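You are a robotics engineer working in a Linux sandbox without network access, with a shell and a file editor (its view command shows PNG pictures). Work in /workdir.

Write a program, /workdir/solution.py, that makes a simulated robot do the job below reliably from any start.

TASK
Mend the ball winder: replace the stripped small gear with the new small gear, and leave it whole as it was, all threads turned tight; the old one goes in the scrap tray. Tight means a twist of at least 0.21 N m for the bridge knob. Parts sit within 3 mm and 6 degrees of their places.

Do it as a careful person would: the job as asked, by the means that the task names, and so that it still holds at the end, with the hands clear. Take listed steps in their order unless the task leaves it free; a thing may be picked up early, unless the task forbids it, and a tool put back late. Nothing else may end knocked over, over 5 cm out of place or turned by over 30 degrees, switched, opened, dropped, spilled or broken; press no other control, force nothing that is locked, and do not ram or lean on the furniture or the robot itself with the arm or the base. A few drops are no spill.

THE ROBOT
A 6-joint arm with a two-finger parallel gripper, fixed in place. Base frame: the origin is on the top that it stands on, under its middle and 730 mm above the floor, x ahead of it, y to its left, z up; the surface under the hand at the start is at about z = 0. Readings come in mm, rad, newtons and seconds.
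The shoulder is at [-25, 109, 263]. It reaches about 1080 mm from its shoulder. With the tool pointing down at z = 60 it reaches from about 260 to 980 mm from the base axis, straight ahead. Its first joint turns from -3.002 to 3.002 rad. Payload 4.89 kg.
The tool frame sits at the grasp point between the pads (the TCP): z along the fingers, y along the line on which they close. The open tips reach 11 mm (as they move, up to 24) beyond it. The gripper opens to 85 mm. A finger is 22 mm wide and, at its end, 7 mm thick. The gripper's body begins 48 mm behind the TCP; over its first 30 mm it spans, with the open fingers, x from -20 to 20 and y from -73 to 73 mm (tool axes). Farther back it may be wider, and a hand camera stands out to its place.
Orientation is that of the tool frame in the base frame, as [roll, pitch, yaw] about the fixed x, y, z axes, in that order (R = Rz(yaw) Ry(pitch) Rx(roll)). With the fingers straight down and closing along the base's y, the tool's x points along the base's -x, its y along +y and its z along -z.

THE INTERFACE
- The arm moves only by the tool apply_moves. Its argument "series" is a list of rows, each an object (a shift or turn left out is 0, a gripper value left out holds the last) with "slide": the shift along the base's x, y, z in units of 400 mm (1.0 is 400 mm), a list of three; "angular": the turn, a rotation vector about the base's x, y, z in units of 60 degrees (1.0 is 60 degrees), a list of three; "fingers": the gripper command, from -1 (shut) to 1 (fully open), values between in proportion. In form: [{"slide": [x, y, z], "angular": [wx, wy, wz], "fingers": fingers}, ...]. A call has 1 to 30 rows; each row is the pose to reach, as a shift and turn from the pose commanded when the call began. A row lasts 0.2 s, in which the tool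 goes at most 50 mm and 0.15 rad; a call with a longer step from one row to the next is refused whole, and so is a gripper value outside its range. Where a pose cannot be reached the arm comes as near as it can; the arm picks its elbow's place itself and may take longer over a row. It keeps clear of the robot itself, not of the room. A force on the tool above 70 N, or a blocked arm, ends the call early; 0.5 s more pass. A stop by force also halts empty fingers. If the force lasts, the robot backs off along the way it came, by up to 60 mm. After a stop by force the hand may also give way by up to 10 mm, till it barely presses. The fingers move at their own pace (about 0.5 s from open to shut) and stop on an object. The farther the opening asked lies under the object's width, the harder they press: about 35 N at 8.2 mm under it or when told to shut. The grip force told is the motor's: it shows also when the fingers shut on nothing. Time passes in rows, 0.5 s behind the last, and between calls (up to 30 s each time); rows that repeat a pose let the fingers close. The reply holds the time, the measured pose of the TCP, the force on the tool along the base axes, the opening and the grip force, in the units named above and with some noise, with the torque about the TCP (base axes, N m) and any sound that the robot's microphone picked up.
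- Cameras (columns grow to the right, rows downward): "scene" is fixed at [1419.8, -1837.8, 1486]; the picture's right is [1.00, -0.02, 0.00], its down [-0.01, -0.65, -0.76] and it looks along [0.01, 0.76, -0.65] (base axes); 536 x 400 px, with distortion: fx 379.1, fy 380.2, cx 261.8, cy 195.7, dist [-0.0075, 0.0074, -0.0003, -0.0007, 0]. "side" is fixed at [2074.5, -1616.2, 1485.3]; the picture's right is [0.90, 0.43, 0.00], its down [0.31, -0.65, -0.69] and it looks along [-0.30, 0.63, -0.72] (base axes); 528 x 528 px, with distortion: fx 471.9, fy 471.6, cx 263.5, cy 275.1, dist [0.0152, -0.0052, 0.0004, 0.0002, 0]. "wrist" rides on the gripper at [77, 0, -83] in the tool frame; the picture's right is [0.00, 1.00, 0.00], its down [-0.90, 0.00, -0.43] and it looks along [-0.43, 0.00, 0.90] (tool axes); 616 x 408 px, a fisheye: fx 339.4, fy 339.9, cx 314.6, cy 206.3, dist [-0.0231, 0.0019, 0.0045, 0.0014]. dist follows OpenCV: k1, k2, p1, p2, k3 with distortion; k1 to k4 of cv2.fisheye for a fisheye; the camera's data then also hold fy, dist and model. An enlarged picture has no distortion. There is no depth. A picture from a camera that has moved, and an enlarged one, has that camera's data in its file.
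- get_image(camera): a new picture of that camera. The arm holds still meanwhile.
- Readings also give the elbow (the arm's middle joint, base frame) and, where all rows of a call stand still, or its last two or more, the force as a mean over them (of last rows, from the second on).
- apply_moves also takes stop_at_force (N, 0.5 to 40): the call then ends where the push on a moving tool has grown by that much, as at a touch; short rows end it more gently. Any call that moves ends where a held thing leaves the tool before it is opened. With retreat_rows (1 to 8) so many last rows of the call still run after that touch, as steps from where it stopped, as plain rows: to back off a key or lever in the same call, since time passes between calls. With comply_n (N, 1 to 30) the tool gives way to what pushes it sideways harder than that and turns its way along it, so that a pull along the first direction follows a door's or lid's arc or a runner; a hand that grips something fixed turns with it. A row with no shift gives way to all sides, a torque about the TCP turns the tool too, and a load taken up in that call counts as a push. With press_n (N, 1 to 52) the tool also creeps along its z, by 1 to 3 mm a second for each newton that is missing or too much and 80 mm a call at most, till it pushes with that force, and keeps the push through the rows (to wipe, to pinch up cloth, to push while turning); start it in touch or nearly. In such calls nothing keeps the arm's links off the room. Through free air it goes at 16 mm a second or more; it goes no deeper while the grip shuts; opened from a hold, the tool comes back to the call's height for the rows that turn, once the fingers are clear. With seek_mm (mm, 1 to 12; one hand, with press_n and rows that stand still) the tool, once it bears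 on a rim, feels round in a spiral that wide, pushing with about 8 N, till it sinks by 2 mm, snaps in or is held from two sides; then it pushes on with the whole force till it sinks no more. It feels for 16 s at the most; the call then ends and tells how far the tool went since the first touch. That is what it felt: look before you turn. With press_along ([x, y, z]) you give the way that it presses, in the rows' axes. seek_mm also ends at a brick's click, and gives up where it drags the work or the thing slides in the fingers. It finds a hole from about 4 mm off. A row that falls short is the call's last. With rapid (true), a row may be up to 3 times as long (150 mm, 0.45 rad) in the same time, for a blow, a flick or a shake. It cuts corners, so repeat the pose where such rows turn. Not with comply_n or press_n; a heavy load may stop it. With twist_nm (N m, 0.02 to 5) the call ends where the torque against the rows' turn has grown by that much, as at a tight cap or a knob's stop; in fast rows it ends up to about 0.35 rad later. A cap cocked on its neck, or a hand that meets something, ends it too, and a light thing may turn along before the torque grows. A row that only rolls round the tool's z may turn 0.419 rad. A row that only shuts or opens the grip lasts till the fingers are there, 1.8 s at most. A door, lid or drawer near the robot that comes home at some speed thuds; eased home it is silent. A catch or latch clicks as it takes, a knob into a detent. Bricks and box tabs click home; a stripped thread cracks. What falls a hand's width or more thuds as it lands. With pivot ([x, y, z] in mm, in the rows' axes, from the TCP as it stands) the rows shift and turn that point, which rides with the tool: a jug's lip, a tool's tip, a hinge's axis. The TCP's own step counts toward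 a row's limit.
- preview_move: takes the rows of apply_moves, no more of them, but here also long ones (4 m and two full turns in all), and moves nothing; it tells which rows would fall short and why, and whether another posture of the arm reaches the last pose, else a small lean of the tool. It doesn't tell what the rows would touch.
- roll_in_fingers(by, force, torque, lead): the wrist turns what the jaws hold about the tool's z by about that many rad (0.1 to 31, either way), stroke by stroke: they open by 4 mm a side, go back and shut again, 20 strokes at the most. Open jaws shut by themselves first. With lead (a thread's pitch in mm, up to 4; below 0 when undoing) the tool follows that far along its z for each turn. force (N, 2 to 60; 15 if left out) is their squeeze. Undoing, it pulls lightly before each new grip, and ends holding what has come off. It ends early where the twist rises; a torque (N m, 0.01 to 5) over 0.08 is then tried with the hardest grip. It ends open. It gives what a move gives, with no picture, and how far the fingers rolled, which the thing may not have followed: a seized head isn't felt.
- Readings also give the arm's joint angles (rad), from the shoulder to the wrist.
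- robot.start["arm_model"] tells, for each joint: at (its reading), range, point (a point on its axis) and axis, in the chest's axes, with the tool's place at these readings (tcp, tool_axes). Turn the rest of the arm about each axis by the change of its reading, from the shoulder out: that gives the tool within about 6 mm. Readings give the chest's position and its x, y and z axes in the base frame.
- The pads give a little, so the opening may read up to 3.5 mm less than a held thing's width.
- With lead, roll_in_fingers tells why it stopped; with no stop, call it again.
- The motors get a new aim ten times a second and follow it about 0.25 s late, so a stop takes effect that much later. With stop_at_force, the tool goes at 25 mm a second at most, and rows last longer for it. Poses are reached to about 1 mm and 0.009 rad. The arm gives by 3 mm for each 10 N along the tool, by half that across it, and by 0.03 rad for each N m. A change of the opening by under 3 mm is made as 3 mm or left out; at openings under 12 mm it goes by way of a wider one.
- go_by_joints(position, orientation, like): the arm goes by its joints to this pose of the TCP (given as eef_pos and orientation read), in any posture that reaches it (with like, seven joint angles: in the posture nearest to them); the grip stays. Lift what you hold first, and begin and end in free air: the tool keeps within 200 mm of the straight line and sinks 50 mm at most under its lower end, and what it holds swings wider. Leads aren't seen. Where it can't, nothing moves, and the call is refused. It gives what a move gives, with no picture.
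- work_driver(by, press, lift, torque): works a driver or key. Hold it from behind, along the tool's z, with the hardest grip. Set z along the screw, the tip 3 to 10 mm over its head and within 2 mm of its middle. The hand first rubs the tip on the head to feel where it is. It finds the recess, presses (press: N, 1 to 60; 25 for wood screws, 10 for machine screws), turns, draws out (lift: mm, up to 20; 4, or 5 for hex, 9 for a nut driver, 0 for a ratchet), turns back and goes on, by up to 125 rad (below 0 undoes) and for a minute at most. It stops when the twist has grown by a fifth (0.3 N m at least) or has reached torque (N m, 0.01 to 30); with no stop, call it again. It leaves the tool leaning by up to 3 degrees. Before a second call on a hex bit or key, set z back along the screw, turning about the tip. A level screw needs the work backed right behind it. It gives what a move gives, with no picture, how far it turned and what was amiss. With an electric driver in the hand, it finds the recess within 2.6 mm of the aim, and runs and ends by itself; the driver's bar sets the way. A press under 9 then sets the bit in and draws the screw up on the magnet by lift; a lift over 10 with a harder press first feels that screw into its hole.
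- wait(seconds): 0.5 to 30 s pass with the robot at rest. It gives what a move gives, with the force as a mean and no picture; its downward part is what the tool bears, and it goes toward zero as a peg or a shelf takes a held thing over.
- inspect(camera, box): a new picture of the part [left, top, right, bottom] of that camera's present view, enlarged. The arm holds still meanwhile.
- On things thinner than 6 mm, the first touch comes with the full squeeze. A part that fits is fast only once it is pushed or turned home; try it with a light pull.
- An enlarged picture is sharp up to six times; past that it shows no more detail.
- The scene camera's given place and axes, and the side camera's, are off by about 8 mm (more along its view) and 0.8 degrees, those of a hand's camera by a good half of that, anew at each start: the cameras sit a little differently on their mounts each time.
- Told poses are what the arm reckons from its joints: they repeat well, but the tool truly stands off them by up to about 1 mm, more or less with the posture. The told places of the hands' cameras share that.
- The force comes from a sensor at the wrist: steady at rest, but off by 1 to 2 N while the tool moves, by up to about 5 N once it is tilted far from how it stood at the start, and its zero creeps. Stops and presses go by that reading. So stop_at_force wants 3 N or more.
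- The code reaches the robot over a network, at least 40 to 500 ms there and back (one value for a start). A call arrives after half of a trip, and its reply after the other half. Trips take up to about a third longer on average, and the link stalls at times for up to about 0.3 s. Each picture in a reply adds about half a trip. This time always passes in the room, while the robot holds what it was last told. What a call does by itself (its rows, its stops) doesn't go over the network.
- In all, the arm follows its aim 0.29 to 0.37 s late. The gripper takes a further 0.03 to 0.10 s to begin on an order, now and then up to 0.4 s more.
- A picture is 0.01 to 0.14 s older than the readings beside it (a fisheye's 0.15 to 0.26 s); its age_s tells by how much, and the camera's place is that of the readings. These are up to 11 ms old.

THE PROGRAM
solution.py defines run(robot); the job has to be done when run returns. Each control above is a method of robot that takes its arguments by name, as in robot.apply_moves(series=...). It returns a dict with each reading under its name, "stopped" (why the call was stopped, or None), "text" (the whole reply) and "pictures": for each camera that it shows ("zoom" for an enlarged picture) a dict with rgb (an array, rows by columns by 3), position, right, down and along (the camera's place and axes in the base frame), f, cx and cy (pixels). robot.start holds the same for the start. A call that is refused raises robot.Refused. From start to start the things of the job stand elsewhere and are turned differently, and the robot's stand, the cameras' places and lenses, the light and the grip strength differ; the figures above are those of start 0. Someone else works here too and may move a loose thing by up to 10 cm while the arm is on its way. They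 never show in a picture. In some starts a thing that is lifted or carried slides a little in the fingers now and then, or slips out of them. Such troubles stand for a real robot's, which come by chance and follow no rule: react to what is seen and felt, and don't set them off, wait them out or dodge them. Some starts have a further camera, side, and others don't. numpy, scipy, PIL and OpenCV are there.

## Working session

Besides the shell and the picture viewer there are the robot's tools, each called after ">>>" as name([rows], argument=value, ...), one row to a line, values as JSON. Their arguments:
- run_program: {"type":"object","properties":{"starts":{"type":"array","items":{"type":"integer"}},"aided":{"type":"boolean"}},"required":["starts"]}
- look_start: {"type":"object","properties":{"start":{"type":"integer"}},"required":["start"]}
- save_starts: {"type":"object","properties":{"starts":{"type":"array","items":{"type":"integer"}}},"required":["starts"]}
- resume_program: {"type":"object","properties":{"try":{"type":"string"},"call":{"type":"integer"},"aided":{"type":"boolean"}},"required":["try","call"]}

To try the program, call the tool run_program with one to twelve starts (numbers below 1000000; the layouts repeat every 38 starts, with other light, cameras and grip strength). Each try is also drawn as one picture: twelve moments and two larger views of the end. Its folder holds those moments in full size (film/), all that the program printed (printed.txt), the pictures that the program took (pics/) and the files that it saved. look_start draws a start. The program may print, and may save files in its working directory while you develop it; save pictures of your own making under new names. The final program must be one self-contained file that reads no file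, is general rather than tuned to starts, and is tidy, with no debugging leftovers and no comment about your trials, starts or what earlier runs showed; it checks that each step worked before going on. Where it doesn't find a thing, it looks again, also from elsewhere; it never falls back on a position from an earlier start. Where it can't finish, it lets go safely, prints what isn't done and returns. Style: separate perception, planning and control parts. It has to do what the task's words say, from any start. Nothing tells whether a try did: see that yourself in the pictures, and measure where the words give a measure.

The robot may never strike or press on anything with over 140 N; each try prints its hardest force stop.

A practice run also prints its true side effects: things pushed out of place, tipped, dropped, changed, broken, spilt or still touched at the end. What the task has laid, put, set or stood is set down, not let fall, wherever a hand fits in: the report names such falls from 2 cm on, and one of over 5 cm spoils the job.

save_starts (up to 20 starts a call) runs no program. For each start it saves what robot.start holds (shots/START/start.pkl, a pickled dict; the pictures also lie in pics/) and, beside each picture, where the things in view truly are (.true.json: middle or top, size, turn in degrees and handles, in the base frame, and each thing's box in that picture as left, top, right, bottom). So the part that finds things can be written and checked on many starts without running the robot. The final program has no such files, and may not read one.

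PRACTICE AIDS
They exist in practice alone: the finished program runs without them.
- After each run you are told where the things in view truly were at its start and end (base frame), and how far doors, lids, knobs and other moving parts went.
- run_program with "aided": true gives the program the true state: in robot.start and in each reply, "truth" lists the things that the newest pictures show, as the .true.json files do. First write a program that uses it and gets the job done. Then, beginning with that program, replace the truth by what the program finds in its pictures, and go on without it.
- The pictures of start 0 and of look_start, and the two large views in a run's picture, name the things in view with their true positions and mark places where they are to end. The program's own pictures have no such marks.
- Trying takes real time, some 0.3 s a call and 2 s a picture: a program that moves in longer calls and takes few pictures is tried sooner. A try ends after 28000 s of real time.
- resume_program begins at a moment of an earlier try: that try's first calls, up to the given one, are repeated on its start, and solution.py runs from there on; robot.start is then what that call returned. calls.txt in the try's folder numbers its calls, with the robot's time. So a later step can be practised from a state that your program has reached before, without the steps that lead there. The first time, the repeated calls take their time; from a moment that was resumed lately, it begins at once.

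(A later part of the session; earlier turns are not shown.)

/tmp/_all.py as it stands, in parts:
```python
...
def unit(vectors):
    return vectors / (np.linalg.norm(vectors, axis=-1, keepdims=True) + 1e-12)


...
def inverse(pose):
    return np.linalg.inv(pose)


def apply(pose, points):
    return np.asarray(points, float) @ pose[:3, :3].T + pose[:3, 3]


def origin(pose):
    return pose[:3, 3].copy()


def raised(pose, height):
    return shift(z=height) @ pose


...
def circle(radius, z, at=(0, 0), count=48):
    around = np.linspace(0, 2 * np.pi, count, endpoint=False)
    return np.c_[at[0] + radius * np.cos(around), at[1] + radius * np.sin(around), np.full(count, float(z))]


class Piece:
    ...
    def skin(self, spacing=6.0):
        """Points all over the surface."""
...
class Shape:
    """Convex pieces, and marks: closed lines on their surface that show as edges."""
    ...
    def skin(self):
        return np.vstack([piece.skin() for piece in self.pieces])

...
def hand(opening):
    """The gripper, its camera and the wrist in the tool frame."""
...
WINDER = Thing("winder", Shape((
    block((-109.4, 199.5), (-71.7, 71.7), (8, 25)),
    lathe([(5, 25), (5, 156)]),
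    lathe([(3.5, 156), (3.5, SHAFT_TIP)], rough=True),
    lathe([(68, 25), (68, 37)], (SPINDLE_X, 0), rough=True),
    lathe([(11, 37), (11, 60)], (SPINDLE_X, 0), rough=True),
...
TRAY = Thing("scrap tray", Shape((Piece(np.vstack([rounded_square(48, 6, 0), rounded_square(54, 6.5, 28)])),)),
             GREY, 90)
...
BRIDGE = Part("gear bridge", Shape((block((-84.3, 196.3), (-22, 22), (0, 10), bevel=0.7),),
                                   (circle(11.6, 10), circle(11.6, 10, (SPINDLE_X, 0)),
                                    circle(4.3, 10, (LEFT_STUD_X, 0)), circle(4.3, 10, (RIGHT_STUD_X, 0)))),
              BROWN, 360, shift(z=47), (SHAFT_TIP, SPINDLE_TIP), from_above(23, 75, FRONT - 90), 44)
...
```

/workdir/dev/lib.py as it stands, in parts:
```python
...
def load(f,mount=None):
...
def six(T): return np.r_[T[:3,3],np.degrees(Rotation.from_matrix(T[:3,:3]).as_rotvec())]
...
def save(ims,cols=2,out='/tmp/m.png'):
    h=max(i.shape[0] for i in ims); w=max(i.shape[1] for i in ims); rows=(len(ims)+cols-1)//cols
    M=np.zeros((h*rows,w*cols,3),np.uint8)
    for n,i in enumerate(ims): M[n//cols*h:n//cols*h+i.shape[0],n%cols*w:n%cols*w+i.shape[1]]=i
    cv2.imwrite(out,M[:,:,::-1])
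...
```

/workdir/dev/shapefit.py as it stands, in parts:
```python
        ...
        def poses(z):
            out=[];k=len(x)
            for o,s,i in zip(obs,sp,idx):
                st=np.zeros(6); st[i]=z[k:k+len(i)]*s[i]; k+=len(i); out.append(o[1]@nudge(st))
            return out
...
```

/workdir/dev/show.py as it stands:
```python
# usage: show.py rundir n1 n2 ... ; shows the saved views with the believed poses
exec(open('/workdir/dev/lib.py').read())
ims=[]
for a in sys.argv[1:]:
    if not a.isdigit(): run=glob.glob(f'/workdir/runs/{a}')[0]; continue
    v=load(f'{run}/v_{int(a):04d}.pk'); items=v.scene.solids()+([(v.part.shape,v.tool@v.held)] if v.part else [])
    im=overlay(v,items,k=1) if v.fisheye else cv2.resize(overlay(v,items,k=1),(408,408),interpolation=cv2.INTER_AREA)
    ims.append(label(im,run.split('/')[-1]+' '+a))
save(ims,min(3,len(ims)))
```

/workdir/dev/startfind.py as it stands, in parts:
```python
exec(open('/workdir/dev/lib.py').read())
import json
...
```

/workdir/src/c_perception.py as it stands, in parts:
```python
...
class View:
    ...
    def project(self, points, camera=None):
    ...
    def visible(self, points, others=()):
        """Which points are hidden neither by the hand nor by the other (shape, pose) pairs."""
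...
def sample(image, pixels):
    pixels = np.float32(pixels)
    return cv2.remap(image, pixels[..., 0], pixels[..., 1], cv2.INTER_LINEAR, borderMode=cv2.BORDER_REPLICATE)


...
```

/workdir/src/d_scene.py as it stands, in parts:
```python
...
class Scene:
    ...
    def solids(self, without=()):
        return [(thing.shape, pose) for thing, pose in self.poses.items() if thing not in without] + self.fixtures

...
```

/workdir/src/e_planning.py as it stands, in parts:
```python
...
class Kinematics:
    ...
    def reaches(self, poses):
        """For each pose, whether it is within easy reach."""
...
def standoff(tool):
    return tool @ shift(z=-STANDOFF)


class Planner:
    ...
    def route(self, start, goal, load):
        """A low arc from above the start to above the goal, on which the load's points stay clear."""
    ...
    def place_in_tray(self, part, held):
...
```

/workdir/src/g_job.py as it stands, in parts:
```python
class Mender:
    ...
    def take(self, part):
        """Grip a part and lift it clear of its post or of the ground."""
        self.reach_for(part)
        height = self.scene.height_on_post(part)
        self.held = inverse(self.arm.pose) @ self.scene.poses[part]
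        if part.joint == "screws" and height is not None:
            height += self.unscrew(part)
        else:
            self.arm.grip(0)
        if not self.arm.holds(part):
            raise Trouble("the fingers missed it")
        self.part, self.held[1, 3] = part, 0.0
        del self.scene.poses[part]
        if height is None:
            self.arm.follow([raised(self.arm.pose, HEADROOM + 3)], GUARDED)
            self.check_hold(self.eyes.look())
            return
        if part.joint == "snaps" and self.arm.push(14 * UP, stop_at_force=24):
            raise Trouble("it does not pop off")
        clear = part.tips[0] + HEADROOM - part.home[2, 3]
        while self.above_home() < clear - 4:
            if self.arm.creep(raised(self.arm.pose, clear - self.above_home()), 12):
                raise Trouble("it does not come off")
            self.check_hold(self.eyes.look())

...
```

```bash
cd /workdir && awk '/TAKE new gear/{f=1} f' runs/023_start3/log.txt | sed -e 's/; the commanded pos.*//; s/the force on the tool changed by as much as was asked/GUARD/; s/stop_at_force/sf/; s/  */ /g' | cut -c1-170 | head -135
```

```text
[279 512s] TAKE new gear 
[280 517s] . apply 16 p [361.6 216.1 81.1] f [-0.4 -1. -1.6] tz -0.08 w 35.5 0.0 
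[281 517s] sight v_0281 new gear 0.89 moved [0.7 0.1 0.2] at [301.2 222.4 27.2] err [ 0.2 -0.6 0.2] yaw 84.1/84.0 lean 0.0/0
[282 518s] . apply 3 p [363.1 216.1 80.9] f [ 0.1 -0.3 -1.7] tz -0.08 w 35.5 0.2 
[283 522s] . apply 15 {'sf': 6.0} p [313.4 221.5 46.1] f [ 0.2 -0.1 -1.3] tz -0.05 w 35.5 0.1 
[285 522s] sight v_0285 new gear 0.81 moved [0.6 0.4 0.7] at [301.8 222.7 27.9] err [ 0.8 -0.3 0.9] yaw 84.0/84.0 lean 0.0/0
[286 524s] . apply 3 {'sf': 6.0} p [314.2 221. 47.7] f [-0. -0. -1.4] tz -0.05 w 35.5 0.1 
[287 526s] . apply 3 p [314.2 221. 47.7] f [ 0. 0. -1.4] tz -0.01 w 21.8 41.5 
[288 528s] . apply 7 p [314.5 220.9 65.5] f [-0.1 -0.1 -1.9] tz -0.07 w 21.8 40.6 
[290 528s] inhand v_0290 new gear 0.77 slid [ 0.4 0.1 0.1 -0. -0. -0. ] at [301.7 222.4 45.9] err [ 0.7 -0.6 0.9] yaw 84.0/84.0 lean 0.0/0
[290 528s] PUT_ON new gear
[291 532s] . apply 13 p [277.5 428.2 229.1] f [ 0.1 0.2 -1.9] tz -0.09 w 21.8 40.7 
[293 532s] inhand v_0293 new gear 0.81 slid [-0.3 0.1 0. -0. -0.1 0. ] at [264.7 428.3 209.3] err [ 0.7 -0.7 1.3] yaw 90.1/90.0 lean 0.5/1
[293 532s] sight v_0293 winder 0.91 moved [-0.1 -0.3 0.1] at [265.1 473.5 93. ] err [ 1.1 -0.5 0. ] yaw 89.7/90.0 lean 0.0/0
[294 534s] . apply 3 {'sf': 6.0} p [277.5 427.9 229. ] f [ 0.4 -0.5 -2.2] tz -0.09 w 21.8 40.9 
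[294 534s] SLIDE_ON 2.0 new gear
[295 538s] . apply 15 {'sf': 7} p [277.7 428.6 211.5] f [ 0.6 -0.2 -1.5] tz -0.06 w 21.8 40.8 
[296 541s] . apply 15 {'sf': 7} p [277.5 428.5 193.3] f [ 0.3 -0.1 -1.7] tz -0.05 w 21.8 40.8 
[297 544s] . apply 12 {'sf': 7} p [277.5 428.9 148.6] f [ 0.4 -0. -1.9] tz -0.06 w 21.8 40.7 
[298 548s] . apply 12 {'sf': 7} p [277.5 428.8 103.5] f [ 0.5 -0.1 -1.7] tz -0.04 w 21.8 41.0 
[299 550s] . apply 6 {'sf': 7} p [277.6 428.7 84.5] f [ 0.2 0. -1.9] tz -0.03 w 21.8 40.6 
[300 552s] . apply 15 {'sf': 7} p [277.8 428.8 72.8] f [ 0.1 -0.2 -0.8] tz -0.03 w 21.8 40.6 stopped in row 11: GUARD; the commanded po 
[301 554s] . apply 3 p [277.8 428.8 72.8] f [ 0.1 -0.1 -1.6] tz -0.02 w 35.5 0.1 
[302 556s] . apply 8 p [326.5 427.7 107.1] f [ 0.3 -0.2 -1.6] tz -0.05 w 35.5 0.1 
[303 556s] sight v_0303 winder 0.91 moved [-0. 0.2 -0.1] at [264.9 473.7 92.9] err [ 0.9 -0.3 -0.1] yaw 89.9/90.0 lean 0.0/0
[303 556s] onpost v_0303 new gear 0.89 [ 0.1 -0.2 0.6 0. 0. -0.3] at [265. 428.8 53. ] err [ 1. -0.2 1. ] yaw 89.6/90.0 lean 0.0/0
[303 556s] TAKE gear bridge 
[304 561s] . apply 17 p [403.8 482.7 92.4] f [ 0.7 -0.4 -0.8] tz 0.0 w 57.7 0.0 
[305 561s] sight v_0305 gear bridge 1.00 moved [ 0. -0.1 -0. ] at [403.9 463. 14.1] err [ 0.9 -1. 0.1] yaw 89.8/90.0 lean 0.0/0
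[306 563s] . apply 3 p [404.8 481.9 92.2] f [ 0.2 -0. -0.6] tz 0.03 w 57.7 0.1 
[307 566s] . apply 15 {'sf': 6.0} p [403.2 481.9 32.1] f [ 0.4 -0.3 -0.7] tz 0.02 w 57.7 0.2 
[309 566s] sight v_0309 gear bridge 0.96 moved [0. 0.4 0.4] at [404. 463.4 14.5] err [ 1. -0.6 0.5] yaw 89.7/90.0 lean 0.0/0
[310 568s] . apply 3 {'sf': 6.0} p [404.1 482.4 32.2] f [ 0.4 0. -0.3] tz 0.02 w 57.7 0.0 
[311 570s] . apply 3 p [404.1 482.4 32.2] f [ 0.4 -0.1 0.1] tz 0.02 w 44.1 40.8 
[312 572s] . apply 7 p [404. 482.1 49.9] f [ 0.6 -0.1 -1.8] tz 0.0 w 44.1 40.8 
[314 572s] inhand v_0314 gear bridge 0.97 slid [ 0.5 0.6 -0.2 0.1 -0.3 0. ] at [404.3 463.6 32.5] err [ 0.3 -0.4 0.5] yaw 89.7/90.0 lean 0.3/0
[314 572s] PUT_ON gear bridge
[315 576s] . apply 11 p [264.9 503.4 214.2] f [ 0.3 0. -1.8] tz 0.01 w 44.1 40.2 
[317 576s] inhand v_0317 gear bridge 0.94 slid [-0.2 0.2 -0.3 -0.1 0. 0. ] at [265.4 484.9 196.8] err [ 0.4 -0.1 0.8] yaw 90.1/90.0 lean 0.4/1
[317 576s] sight v_0317 winder 0.94 moved [-0.3 -0. -0.1] at [264.8 473.7 92.8] err [ 0.8 -0.3 -0.2] yaw 89.7/90.0 lean 0.0/0
[318 577s] . apply 3 {'sf': 6.0} p [264.9 503.5 213.9] f [ 0.7 0.3 -1.7] tz 0.0 w 44.1 40.5 
[319 582s] . apply 22 {'sf': 6.0} p [264.3 503.1 118.1] f [ 0.6 0. -1.2] tz 0.01 w 44.1 40.8 
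[321 582s] inhand v_0321 gear bridge 0.94 slid [ 0.3 -0.4 -0.1 0. 0. -0. ] at [264.3 484.7 101.1] err [ 0.3 -0.3 1.1] yaw 89.6/90.0 lean 0.4/0
[321 582s] sight v_0321 winder 0.88 moved [ 0. -0. -0.2] at [264.8 473.7 92.6] err [ 0.8 -0.3 -0.4] yaw 89.7/90.0 lean 0.0/0
[322 584s] . apply 3 {'sf': 6.0} p [264.3 503.1 118. ] f [ 0.5 -0.1 -1.2] tz 0.02 w 44.1 40.6 
[322 584s] SLIDE_ON 2.0 gear bridge
[323 588s] . apply 15 {'sf': 7} p [264.4 503.1 100.3] f [ 0.4 -0.3 -1.3] tz 0.01 w 44.1 40.2 
[324 592s] . apply 15 {'sf': 7} p [264.5 503.4 81.9] f [ 0.4 0.2 -1.4] tz 0.02 w 44.1 40.6 
[325 594s] . apply 15 {'sf': 7} p [264.8 503.3 79.2] f [0.5 0. 1. ] tz -0.01 w 44.1 40.9 stopped in row 6: GUARD
[326 595s] . apply 3 p [264.8 503.3 79.2] f [ 0.7 -0.2 -0.6] tz 0.02 w 58.5 0.0 
[327 598s] . apply 8 p [264.2 502.9 138.9] f [ 0.3 -0.3 -1.1] tz 0.0 w 58.5 0.1 
[328 598s] sight v_0328 winder 0.87 moved [ 0.2 -0. 0.7] at [264.8 473.6 93.3] err [ 0.8 -0.4 0.3] yaw 89.9/90.0 lean 0.0/0
[328 598s] onpost v_0328 gear bridge 0.90 [ 0.4 -0.1 0.5 0. 0. 0.1] at [264.7 485.1 62.4] err [0.7 0.1 1.4] yaw 90.1/90.0 lean 0.0/0
[328 598s] TAKE left bridge knob 
[329 603s] . apply 18 p [404. 164.4 99.4] f [ 0.7 -0.6 -1.1] tz 0.01 w 40.6 0.2 
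[330 603s] sight v_0330 left bridge knob 0.87 moved [ 0.2 -0. 0.1] at [404.5 164.1 18.2] err [0.5 0.1 0.2] yaw 90.1/17.0 lean 0.0/0
[331 604s] . apply 3 p [404.6 163.6 99.5] f [ 0.6 0.2 -1. ] tz 0.02 w 40.6 0.1 
[332 608s] . apply 15 {'sf': 6.0} p [404. 164.3 39. ] f [ 0.4 -0.5 -0.9] tz 0.01 w 40.6 0.1 
[334 608s] sight v_0334 left bridge knob 0.79 moved [-0.1 0.3 0.4] at [404.4 164.3 18.6] err [0.4 0.3 0.6] yaw 90.1/17.0 lean 0.0/0
[335 610s] . apply 3 {'sf': 6.0} p [404.8 165. 39. ] f [ 0.2 -0.4 -0.8] tz 0.01 w 40.6 0.0 
[336 612s] . apply 3 p [404.8 165. 39. ] f [ 0.1 -0.4 -0.6] tz 0.02 w 28.1 41.0 
[337 614s] . apply 7 p [404.7 164.4 57. ] f [ 0.5 -0.1 -1.3] tz 0.01 w 28.1 40.8 
[339 614s] inhand v_0339 left bridge knob 0.85 slid [ 0.1 0.2 -0.4 -0.4 -0.3 0. ] at [404. 164.2 37. ] err [-0. -0.8 1. ] yaw 90.1/17.0 lean 0.4/2
[339 614s] PUT_ON left bridge knob
[340 619s] . apply 20 p [263.7 361.3 151.9] f [ 0.2 -0. -1.7] tz 0.02 w 28.1 40.9 
[341 621s] . apply 8 {'sf': 6.0} p [264.1 360.7 122.5] f [ 0.6 -0. -0.7] tz 0.02 w 28.1 40.9 
[343 621s] inhand v_0343 left bridge knob 0.81 slid [ 0. 0.1 -0.2 -0.3 -0.1 -0. ] at [264.9 360.2 102.7] err [-0.1 -0.8 0.7] yaw -139.8/147.0 lean 0.5/1
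[343 621s] sight v_0343 winder 0.79 moved [ 0.1 -0.7 0. ] at [265. 473. 93.4] err [ 1. -1. 0.4] yaw 89.7/90.0 lean 0.0/0
[344 623s] . apply 3 {'sf': 6.0} p [264.1 360.7 122.6] f [ 0.6 0.3 -0.6] tz 0.01 w 28.1 41.0 
[344 623s] SLIDE_ON 10.0 left bridge knob
[345 627s] . apply 15 {'sf': 7} p [263.6 360.6 105. ] f [ 1.2 1.7 -0.8] tz 0.01 w 27.7 40.7 
[346 628s] . apply 15 {'sf': 7} p [263.6 360.6 103.4] f [ 0.9 0.8 -1.3] tz 0.02 w 27.7 40.7 stopped in row 3: GUARD
[346 628s] SCREW_ON left bridge knob left bridge knob
[347 630s] . apply 3 p [263.6 360.6 103.4] f [-1.9 2.5 1.9] tz 0.0 w 27.7 40.2 
[348 632s] . apply 9 p [264.5 360.9 103.1] f [ 4. 5.5 -9.4] tz 0.04 w 27.7 41.1 
[349 635s] . apply 9 p [263.8 360.2 103.5] f [ 0.3 0. -0.8] tz 0.03 w 38.2 0.1 
[350 636s] . apply 3 p [264.1 360.7 103.8] f [ 1.2 1.7 -0.4] tz 0.01 w 28.1 41.3 
[351 639s] . apply 9 {'twist_nm': 0.15} p [264.1 360.6 103.3] f [2.9 2.1 1.5] tz 0.04 w 28.1 40.8 
[352 642s] . apply 9 p [263.8 360.4 102.9] f [ 0.6 0.3 -1.1] tz 0.01 w 37.4 0.1 
[353 643s] . apply 3 p [263.9 360.5 103. ] f [ 0.8 0.6 -0.7] tz 0.04 w 28.1 40.7 
[354 646s] . apply 9 {'twist_nm': 0.15} p [264.1 360.6 102.6] f [ 0.5 -0.5 2. ] tz 0.03 w 28.1 40.8 
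[355 649s] . apply 9 p [264. 360.7 102.3] f [ 0.6 -0.4 -1.1] tz 0.0 w 37.4 0.1 
[356 650s] . apply 3 p [264. 360.7 102.4] f [ 0.4 -0.5 -0.8] tz 0.0 w 28.1 40.6 
[357 653s] . apply 9 {'twist_nm': 0.15} p [264.3 360.9 102. ] f [ 0.1 -1.1 1.8] tz 0.05 w 28.1 41.1 
[358 656s] . apply 9 p [264.2 360.8 101.7] f [ 0.7 0.5 -1.3] tz 0.0 w 37.4 0.1 
[359 657s] . apply 3 p [264.1 360.9 101.9] f [ 0.1 0.4 -0.5] tz -0.01 w 27.7 41.1 
[360 660s] . apply 9 {'twist_nm': 0.15} p [264.2 360.7 101.2] f [ 0.6 -0.2 -1.1] tz 0.0 w 27.7 40.9 
[361 663s] . apply 9 p [264.2 360.8 100.9] f [ 0.6 -0.1 -0.9] tz 0.02 w 38.2 0.1 
[362 664s] . apply 3 p [264.1 360.8 101. ] f [ 0. -0. -0.4] tz 0.0 w 26.9 40.9 
[363 667s] . apply 9 {'twist_nm': 0.15} p [263.9 360.5 100.8] f [ 0.1 -0.5 -0.8] tz 0.0 w 26.9 41.1 
[364 670s] . apply 9 p [263.9 360.7 101.1] f [ 0.3 0. -0.5] tz 0.01 w 37.8 0.0 
[365 671s] . apply 3 p [263.7 360.7 101. ] f [-0.1 0.2 -0.4] tz -0.01 w 26.1 40.8 
[366 674s] . apply 9 {'twist_nm': 0.15} p [264. 360.7 100.5] f [-0.4 -0.5 1.9] tz 0.02 w 26.1 40.9 
[367 677s] . apply 9 p [264. 360.7 100. ] f [ 0.3 -0.3 -1.1] tz -0.01 w 37.8 0.1 
[368 678s] . apply 3 p [263.8 360.5 100.1] f [-0.4 -1. -0.4] tz 0.02 w 26.5 40.4 
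[369 681s] . apply 9 {'twist_nm': 0.15} p [263.9 360.4 99.7] f [ 0.4 -0.2 -0.7] tz 0.01 w 26.1 40.9 
[370 684s] . apply 9 p [263.7 360.8 99.3] f [ 0.1 -0.4 -0.6] tz 0.02 w 37.8 0.1 
[371 685s] . apply 3 p [263.4 360.6 100. ] f [-0.4 -0.1 -0.9] tz 0.02 w 26.9 41.1 
[372 688s] . apply 9 {'twist_nm': 0.15} p [263.7 360.5 99.6] f [-0.1 -0.9 2.2] tz 0.04 w 26.9 40.6 
[373 690s] . apply 9 p [263.9 360.5 99.2] f [ 0. 0.1 -0.9] tz 0.0 w 37.4 0.1 
[374 692s] . apply 3 p [263.8 360.4 99.3] f [-0.1 -0.4 -0.6] tz 0.0 w 27.7 40.7 
[375 694s] . apply 9 {'twist_nm': 0.15} p [263.7 360.3 98.8] f [-0.3 -0.6 1.5] tz 0.05 w 27.7 41.2 
[376 697s] . apply 9 p [263.4 360.5 98.4] f [-0.1 0.1 -0.8] tz 0.02 w 38.2 0.3 
[377 699s] . apply 3 p [263.5 360.4 98.5] f [-0.6 0.9 -0.6] tz 0.0 w 27.7 41.0 
[378 702s] . apply 9 {'twist_nm': 0.15} p [263.4 360.4 98.1] f [ 0.2 -0.7 -1. ] tz 0.02 w 27.7 40.9 
[379 704s] . apply 9 p [263.8 359.7 97.7] f [ 0. 0.3 -0.7] tz 0.02 w 38.2 0.1 
[380 706s] . apply 3 p [264. 360.1 98. ] f [ 0.3 0.4 -0.4] tz 0.0 w 28.1 40.6 
[381 709s] . apply 9 {'twist_nm': 0.15} p [262.9 360.1 97.8] f [-4.4 -0.5 -0.5] tz 0.02 w 28.1 40.8 
[382 712s] . apply 9 p [264.1 360.5 97.6] f [ 0.2 -0.1 -1. ] tz 0.01 w 37.4 0.2 
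[383 713s] . apply 3 p [264. 360.3 97.6] f [-0.4 -1.2 -0.9] tz 0.01 w 28.1 40.9 
[384 716s] . apply 9 {'twist_nm': 0.15} p [262.8 360.3 97.2] f [-3.2 -2.5 -0.4] tz 0.06 w 28.1 40.8 
[385 719s] . apply 9 p [264. 360.4 96.9] f [ 0.4 -0.5 -1. ] tz 0.0 w 37.4 0.1 
[386 720s] . apply 3 p [263.7 360.2 97.2] f [ 0.2 -0.7 -0.7] tz 0.01 w 27.7 41.3 
[387 723s] . apply 9 {'twist_nm': 0.15} p [262.8 360.1 96.8] f [-2.6 -2.5 -0.2] tz 0.02 w 27.7 40.4 
[388 726s] . apply 9 p [264.2 360.5 96.9] f [ 0.4 0. -1.1] tz 0.02 w 38.2 0.0 
[389 727s] . apply 3 p [264. 360.1 97. ] f [-0.5 -1.3 -0.8] tz -0.01 w 27.3 40.7 
[390 730s] . apply 9 {'twist_nm': 0.15} p [262.1 360.2 96.2] f [-5.2 -4.3 0.3] tz -0.02 w 27.3 40.6 
[391 733s] . apply 9 p [263.9 360. 96. ] f [ 0.3 -0.2 -0.4] tz 0.0 w 37.8 0.1 
[392 735s] . apply 3 p [263.6 359.9 96.1] f [-0.5 -0.7 0.1] tz -0.02 w 26.5 40.6 
[393 737s] . apply 9 {'twist_nm': 0.15} p [262.2 359.9 95.9] f [-8.1 -1.8 3.1] tz 0.02 w 26.5 40.6 
[394 740s] . apply 9 p [263.7 360. 95.9] f [ 0.2 -0.1 -0.7] tz 0.01 w 37.8 0.0 
[395 742s] . apply 3 p [263.4 359.8 95.9] f [-0.3 -0.7 -0.3] tz 0.04 w 26.1 41.0 
[396 744s] . apply 9 {'twist_nm': 0.15} p [262.5 360. 95.7] f [-1.3 0.2 0.8] tz -0.14 w 26.1 40.5 stopped in row 6: the torque grew by the amount asked
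[397 745s] . apply 3 p [262.4 359.8 95.6] f [ 0.6 -0.2 -1.4] tz 0.01 w 37.8 0.1 
[398 747s] . apply 4 p [262.5 360. 95.6] f [ 0.8 -0.4 -1.3] tz 0.02 w 37.8 0.1 
[399 761s] . roll_ 0 {'by': 1.2, 'force': 60, 'torque': 0.38, 'lead': 1.25} p [262.3 360.3 96. ] f [-0.1 -0.4 -1.7] tz 0.02 w 42.1 0.1 the twist at the wrist rose to the 
[400 762s] . apply 3 p [262.2 360.3 96. ] f [-0.1 -0.4 -1.7] tz 0.01 w 37.8 0.1 
[401 764s] . apply 3 p [262.8 359.7 95.9] f [ 0.1 -0.2 -1.3] tz 0.01 w 37.8 0.1 
[402 777s] . roll_ 0 {'by': 1.2, 'force': 60, 'torque': 0.38, 'lead': 1.25} p [262.3 359.7 96. ] f [-0.1 -0.1 -0.9] tz 0.0 w 41.7 0.0 the twist at the wrist rose to the t
[403 778s] . apply 3 p [262.3 359.7 96. ] f [ 0.1 -0.1 -0.8] tz 0.01 w 41.7 0.0 
[404 781s] . apply 8 p [261.8 359.4 156.2] f [ 0.2 -0.6 -1.4] tz 0.0 w 41.7 0.0 
[405 781s] sight v_0405 winder 0.89 moved [-1.7 -0.4 -0.2] at [263.9 472.5 93.2] err [ 0.9 -0.5 0.2] yaw 89.1/89.0 lean 0.0/0
[405 781s] onpost v_0405 left bridge knob 0.76 [-0.1 0. 0.1 0. 0. -0. ] at [262. 359.5 75.8] err [ 0. -0.5 0.8] yaw 89.1/122.0 lean 0.0/0
[405 781s] TAKE right bridge knob 
[406 785s] . apply 16 p [260.1 859.6 98.8] f [ 0.2 0.3 -0.8] tz 0.01 w 41.7 0.0 
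```

```bash
cd /workdir && cat > dev/colourstats.py <<'E'
exec(open('/workdir/dev/lib.py').read())
from collections import defaultdict
S=defaultdict(list)
def pts(v,points,pose,others):
    P=apply(pose,points); eye=origin(v.camera)
    ok=v.visible(P+2.5*unit(eye-P),others)
    return sample(v.colours,v.project(P[ok])[None])[0] if ok.sum()>3 else np.zeros((0,3))
g=np.array([(x,y,0.) for x in np.arange(-100,192,8) for y in np.arange(-64,65,8)])
for run in sorted(glob.glob('runs/02[3-9]_*')):
    for f in sorted(glob.glob(run+'/v_*.pk'))[::3]:
        v=load(f)
        if not v.fisheye or WINDER not in v.scene.poses: continue
        sc=v.scene; W=sc.poses[WINDER]; held=[(v.part.shape,v.tool@v.held)] if v.part else []
        allS=sc.solids()+held
        S['base'].append(pts(v,g+[0,0,25],W,allS))
        S['wgear'].append(pts(v,g[np.hypot(g[:,0]-95,g[:,1])<58]+[0,0,37],W,allS))
        S['mat'].append(pts(v,g*[2.6,2,0]+[-70,-45,0],W,allS))
        for t,p in [*sc.poses.items()]+([(v.part,v.tool@v.held)] if v.part else []):
            if t is WINDER: continue
            for i,pc in enumerate(t.shape.pieces):
                c=pc.points.mean(0); q=c+(pc.skin(4)-c)*(0.7 if t is not BRIDGE else [.95,.7,.7])
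                P=apply(p,q); ok=v.visible(P,[s for s in allS if s[1] is not p and not (s[0] is t.shape and np.allclose(s[1],p)) and not (t not in (TRAY,) and s[0] is WINDER.shape and False)]+[(Shape(t.shape.pieces[:i]+t.shape.pieces[i+1:]),p)])
                if ok.sum()>3: S[t.name+str(i)].append(sample(v.colours,v.project(P[ok])[None])[0][::max(1,ok.sum()//60)])
pickle.dump(dict(S),open('/tmp/cs.pk','wb'))
import colorsys
im=np.zeros((700,1000,3),np.uint8); im2=im.copy()
for n,(k,L) in enumerate(S.items()):
    A=np.vstack(L); print('%-20s'%k,len(A),*[np.percentile(A[:,i],[3,15,50,85,97]) for i in range(3)])
    col=tuple(int(255*c) for c in colorsys.hsv_to_rgb(n*0.381%1,1-.5*(n%2),1))
    for a in A[np.random.default_rng(0).integers(0,len(A),700)]:
        cv2.circle(im,(int(200+a[0]*600),int(150-a[1]*500)),1,col,-1); cv2.circle(im2,(int(200+a[0]*600),int(300-a[2]*170)),1,col,-1)
    cv2.putText(im,k,(830,20+n*20),0,.5,col,1)
save([im,im2],2)
E
python3 dev/colourstats.py
```

```text
base                 27194 [0.25 0.33 0.39 0.42 0.48] [-0.45 -0.4  -0.34 -0.23 -0.17] [-0.58  0.05  0.41  0.57  0.67]
wgear                9470 [0.15 0.21 0.3  0.34 0.4 ] [-0.31 -0.26 -0.21 -0.16 -0.12] [-0.29  0.21  0.59  0.73  0.82]
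mat                  33675 [-0.02 -0.01  0.    0.03  0.13] [-0.04 -0.01  0.    0.01  0.03] [-0.49 -0.15  0.01  0.12  0.29]
end cap0             6967 [0.13 0.15 0.16 0.2  0.26] [-0.04  0.05  0.1   0.11  0.12] [-1.59 -1.04 -0.37 -0.03  0.24]
winding cone0        7379 [0.17 0.22 0.26 0.3  0.32] [-0.24 -0.21 -0.16 -0.11 -0.05] [0.03 0.25 0.41 0.65 0.77]
crank0               7486 [0.08 0.17 0.23 0.32 0.39] [-0.56 -0.24 -0.01  0.08  0.11] [-1.68 -1.17 -0.59 -0.12  0.43]
crank1               7328 [0.13 0.16 0.18 0.28 0.35] [-0.23 -0.08  0.09  0.11  0.12] [-0.9  -0.59 -0.32 -0.04  0.34]
crank2               7964 [0.11 0.2  0.35 0.44 0.48] [-0.44 -0.39 -0.31 -0.16 -0.06] [-0.29 -0.14  0.3   0.72  0.82]
right bridge knob0   8192 [0.14 0.17 0.23 0.37 0.54] [-0.94 -0.43  0.01  0.1   0.11] [-1.38 -1.07 -0.52 -0.08  0.37]
left bridge knob0    7315 [0.14 0.16 0.21 0.37 0.56] [-0.99 -0.39  0.01  0.09  0.11] [-1.51 -1.21 -0.38  0.2   0.52]
gear bridge0         9853 [0.28 0.35 0.45 0.5  0.57] [-0.31 -0.2  -0.13 -0.03  0.02] [-0.88 -0.5  -0.17  0.03  0.27]
platter0             6678 [0.42 0.66 0.89 0.98 1.04] [-0.27 -0.2  -0.13 -0.04 -0.01] [-0.83 -0.39 -0.22  0.02  0.2 ]
stripped gear0       2951 [0.33 0.35 0.37 0.47 0.53] [-0.84 -0.74 -0.58 -0.4  -0.31] [-1.31 -0.93 -0.19  0.27  0.39]
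new gear0            3967 [0.09 0.11 0.15 0.18 0.39] [-0.19  0.02  0.06  0.1   0.14] [-0.55  0.21  0.7   0.82  0.89]
new gear1            4058 [0.09 0.12 0.16 0.19 0.22] [-0.04 -0.01  0.05  0.1   0.13] [-0.35  0.3   0.6   0.81  0.89]
scrap tray0          5536 [0.1  0.11 0.13 0.2  0.37] [-0.71 -0.03  0.1   0.12  0.13] [-0.42 -0.02  0.28  0.49  0.78]
stripped gear1       5086 [0.32 0.33 0.36 0.42 0.48] [-0.96 -0.83 -0.65 -0.5  -0.4 ] [-0.7  -0.22  0.16  0.4   0.59]
```

View /tmp/m.png

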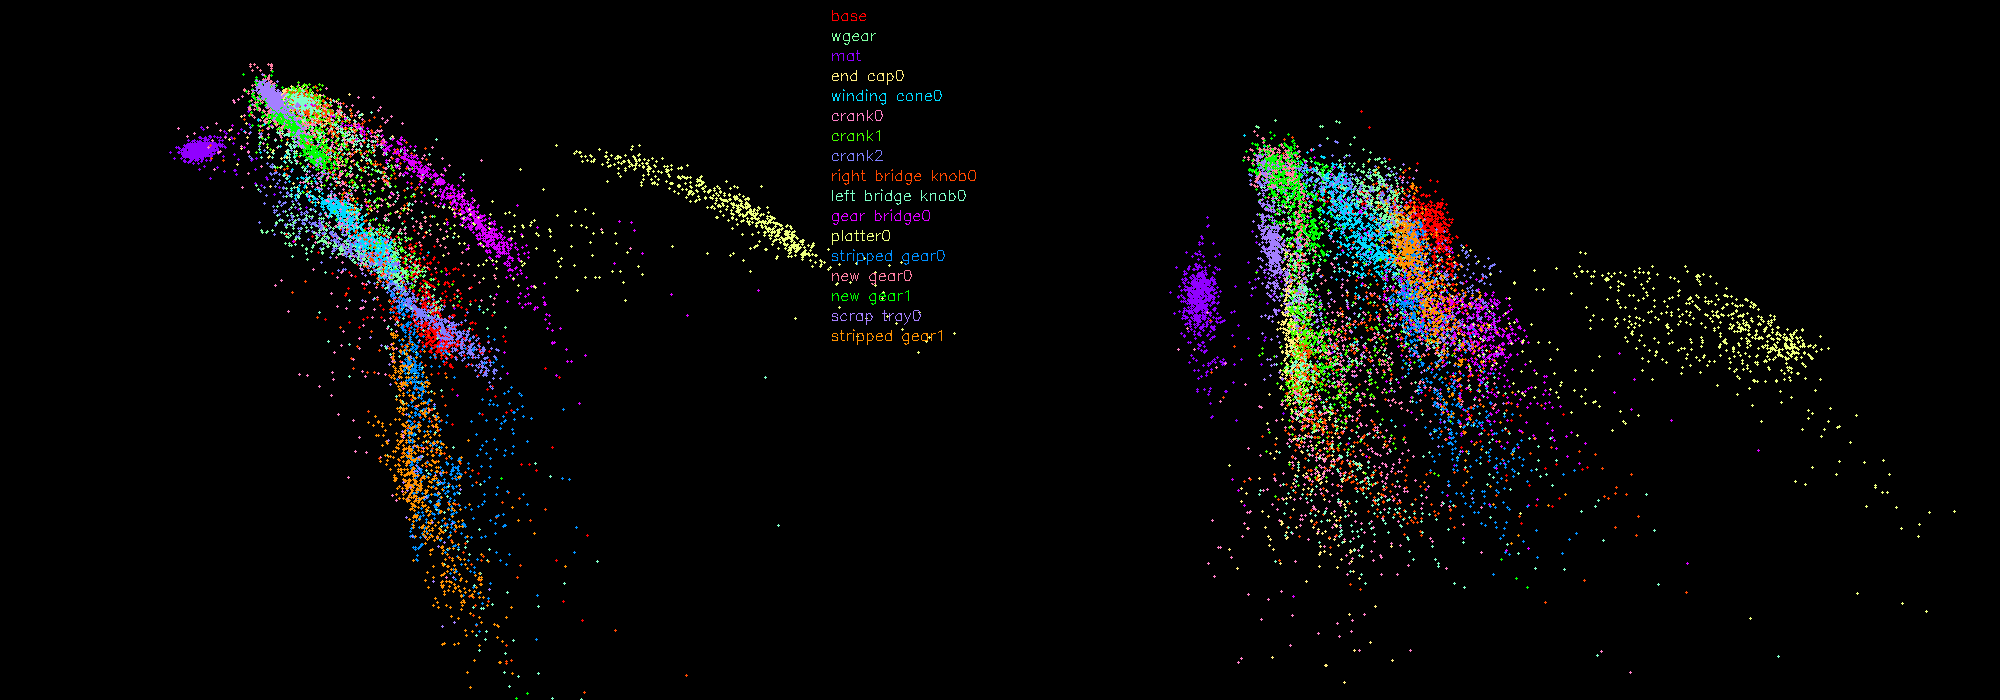

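```bash
cd /workdir && cat > /tmp/t.py <<'E'
exec(open('/workdir/dev/lib.py').read())
v=load('runs/023_start8/v_0269.pk'); st=pickle.load(open('shots/8/start.pkl','rb')); pl=Planner(st,v.scene)
place=pl.place_in_tray(v.part,v.held); print(six(place))
goal=standoff(raised(place,40)@inverse(v.held)); print(six(goal), pl.arm.reaches([goal,raised(goal,50),v.tool]))
old=pl.arm.reaches
def r(p):
    e=old(p); print(''.join(str(int(x)) for x in e)); return e
pl.arm.reaches=r
try: pl.route(v.tool,goal,np.vstack([hand(22).skin,apply(v.held,v.part.shape.skin)]))
except Trouble as e: print(e)
E
python3 /tmp/t.py; python3 dev/show.py 023_start7 226 227 023_start3 342 343
```

```text
[368.16 768.98  12.87   0.     0.    73.83]
[ 427.46  751.55  125.17  -17.33 -124.06   -9.41] [ True False  True]
111111111111111111111111111111111111111111111111
```

View /tmp/m.png

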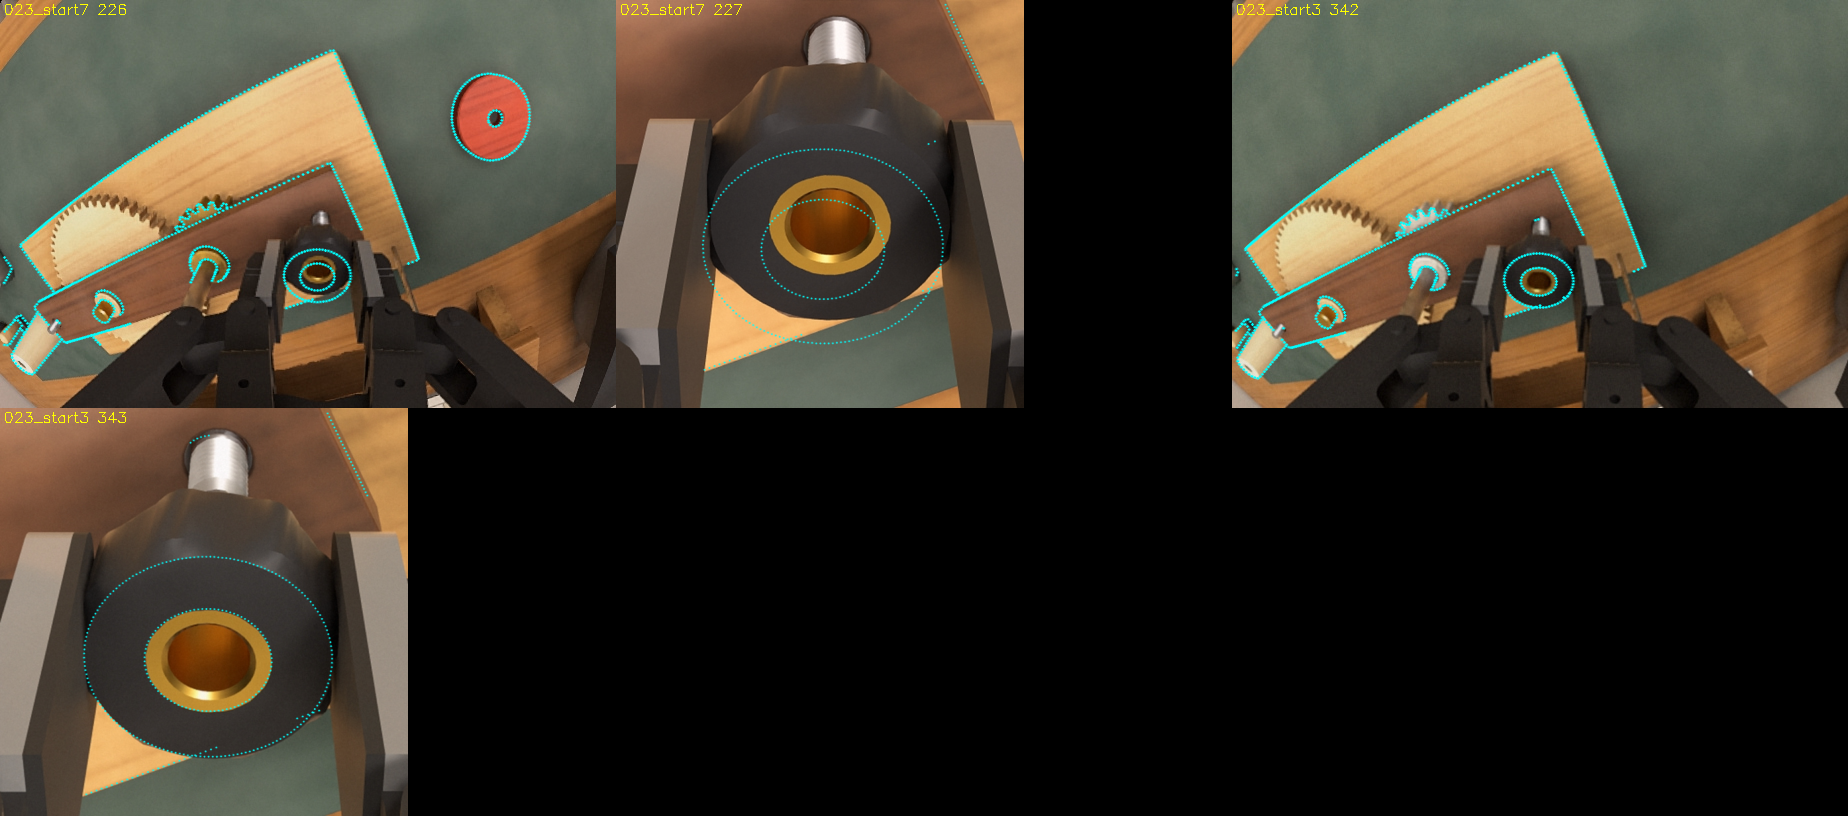

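```bash
cd /workdir && cat > /tmp/t.py <<'E'
import pickle,numpy as np
np.set_printoptions(precision=2,suppress=True,linewidth=200)
S=pickle.load(open('/tmp/cs.pk','rb'))
for k,L in S.items():
    A=np.vstack(L); B=np.c_[A[:,0]-A[:,1],A[:,0]+A[:,1],A[:,2]]
    print('%-20s'%k,*[np.percentile(B[:,i],[2,10,50,90,98]) for i in range(3)])
E
python3 /tmp/t.py
```

```text
base                 [0.4  0.53 0.73 0.82 0.97] [-0.06 -0.01  0.04  0.14  0.18] [-0.69 -0.11  0.41  0.6   0.72]
wgear                [0.26 0.35 0.51 0.61 0.72] [-0.02  0.03  0.07  0.13  0.17] [-0.4  -0.03  0.59  0.76  0.85]
mat                  [-0.03 -0.02  0.    0.03  0.21] [-0.04 -0.02  0.    0.04  0.2 ] [-0.56 -0.23  0.01  0.16  0.35]
end cap0             [0.03 0.04 0.06 0.18 0.3 ] [0.13 0.22 0.26 0.29 0.32] [-1.71 -1.24 -0.37  0.04  0.3 ]
winding cone0        [0.19 0.31 0.41 0.52 0.56] [0.06 0.08 0.1  0.13 0.15] [-0.07  0.21  0.41  0.69  0.8 ]
crank0               [0.02 0.07 0.25 0.63 0.95] [-0.29 -0.05  0.22  0.31  0.36] [-1.86 -1.29 -0.59  0.01  0.58]
crank1               [0.04 0.05 0.09 0.44 0.59] [0.09 0.14 0.26 0.29 0.31] [-0.97 -0.66 -0.32  0.09  0.41]
crank2               [0.16 0.3  0.66 0.86 0.92] [-0.01  0.02  0.05  0.08  0.11] [-0.32 -0.19  0.3   0.76  0.86]
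right bridge knob0   [0.04 0.06 0.22 0.98 1.7 ] [-0.46 -0.19  0.24  0.3   0.33] [-1.44 -1.16 -0.52  0.01  0.49]
left bridge knob0    [0.05 0.07 0.2  1.02 1.68] [-0.53 -0.22  0.24  0.29  0.33] [-1.58 -1.29 -0.38  0.32  0.56]
gear bridge0         [0.22 0.35 0.58 0.73 0.92] [0.17 0.28 0.32 0.34 0.36] [-0.97 -0.6  -0.17  0.11  0.34]
platter0             [0.54 0.69 1.   1.19 1.35] [0.22 0.38 0.77 0.81 0.83] [-1.04 -0.46 -0.22  0.11  0.24]
stripped gear0       [0.64 0.72 0.98 1.2  1.35] [-0.43 -0.35 -0.18  0.01  0.06] [-1.35 -1.1  -0.19  0.32  0.41]
new gear0            [-0.05 -0.01  0.1   0.28  0.62] [0.16 0.19 0.21 0.23 0.26] [-0.58 -0.23  0.7   0.84  0.9 ]
new gear1            [-0.03  0.01  0.1   0.22  0.27] [0.16 0.17 0.2  0.23 0.25] [-0.41  0.18  0.6   0.83  0.91]
scrap tray0          [-0.03 -0.02  0.03  0.51  1.11] [-0.37  0.03  0.22  0.24  0.25] [-0.47 -0.1   0.28  0.59  0.81]
stripped gear1       [0.71 0.81 1.01 1.3  1.47] [-0.52 -0.44 -0.29 -0.12 -0.05] [-0.81 -0.31  0.16  0.44  0.64]
```

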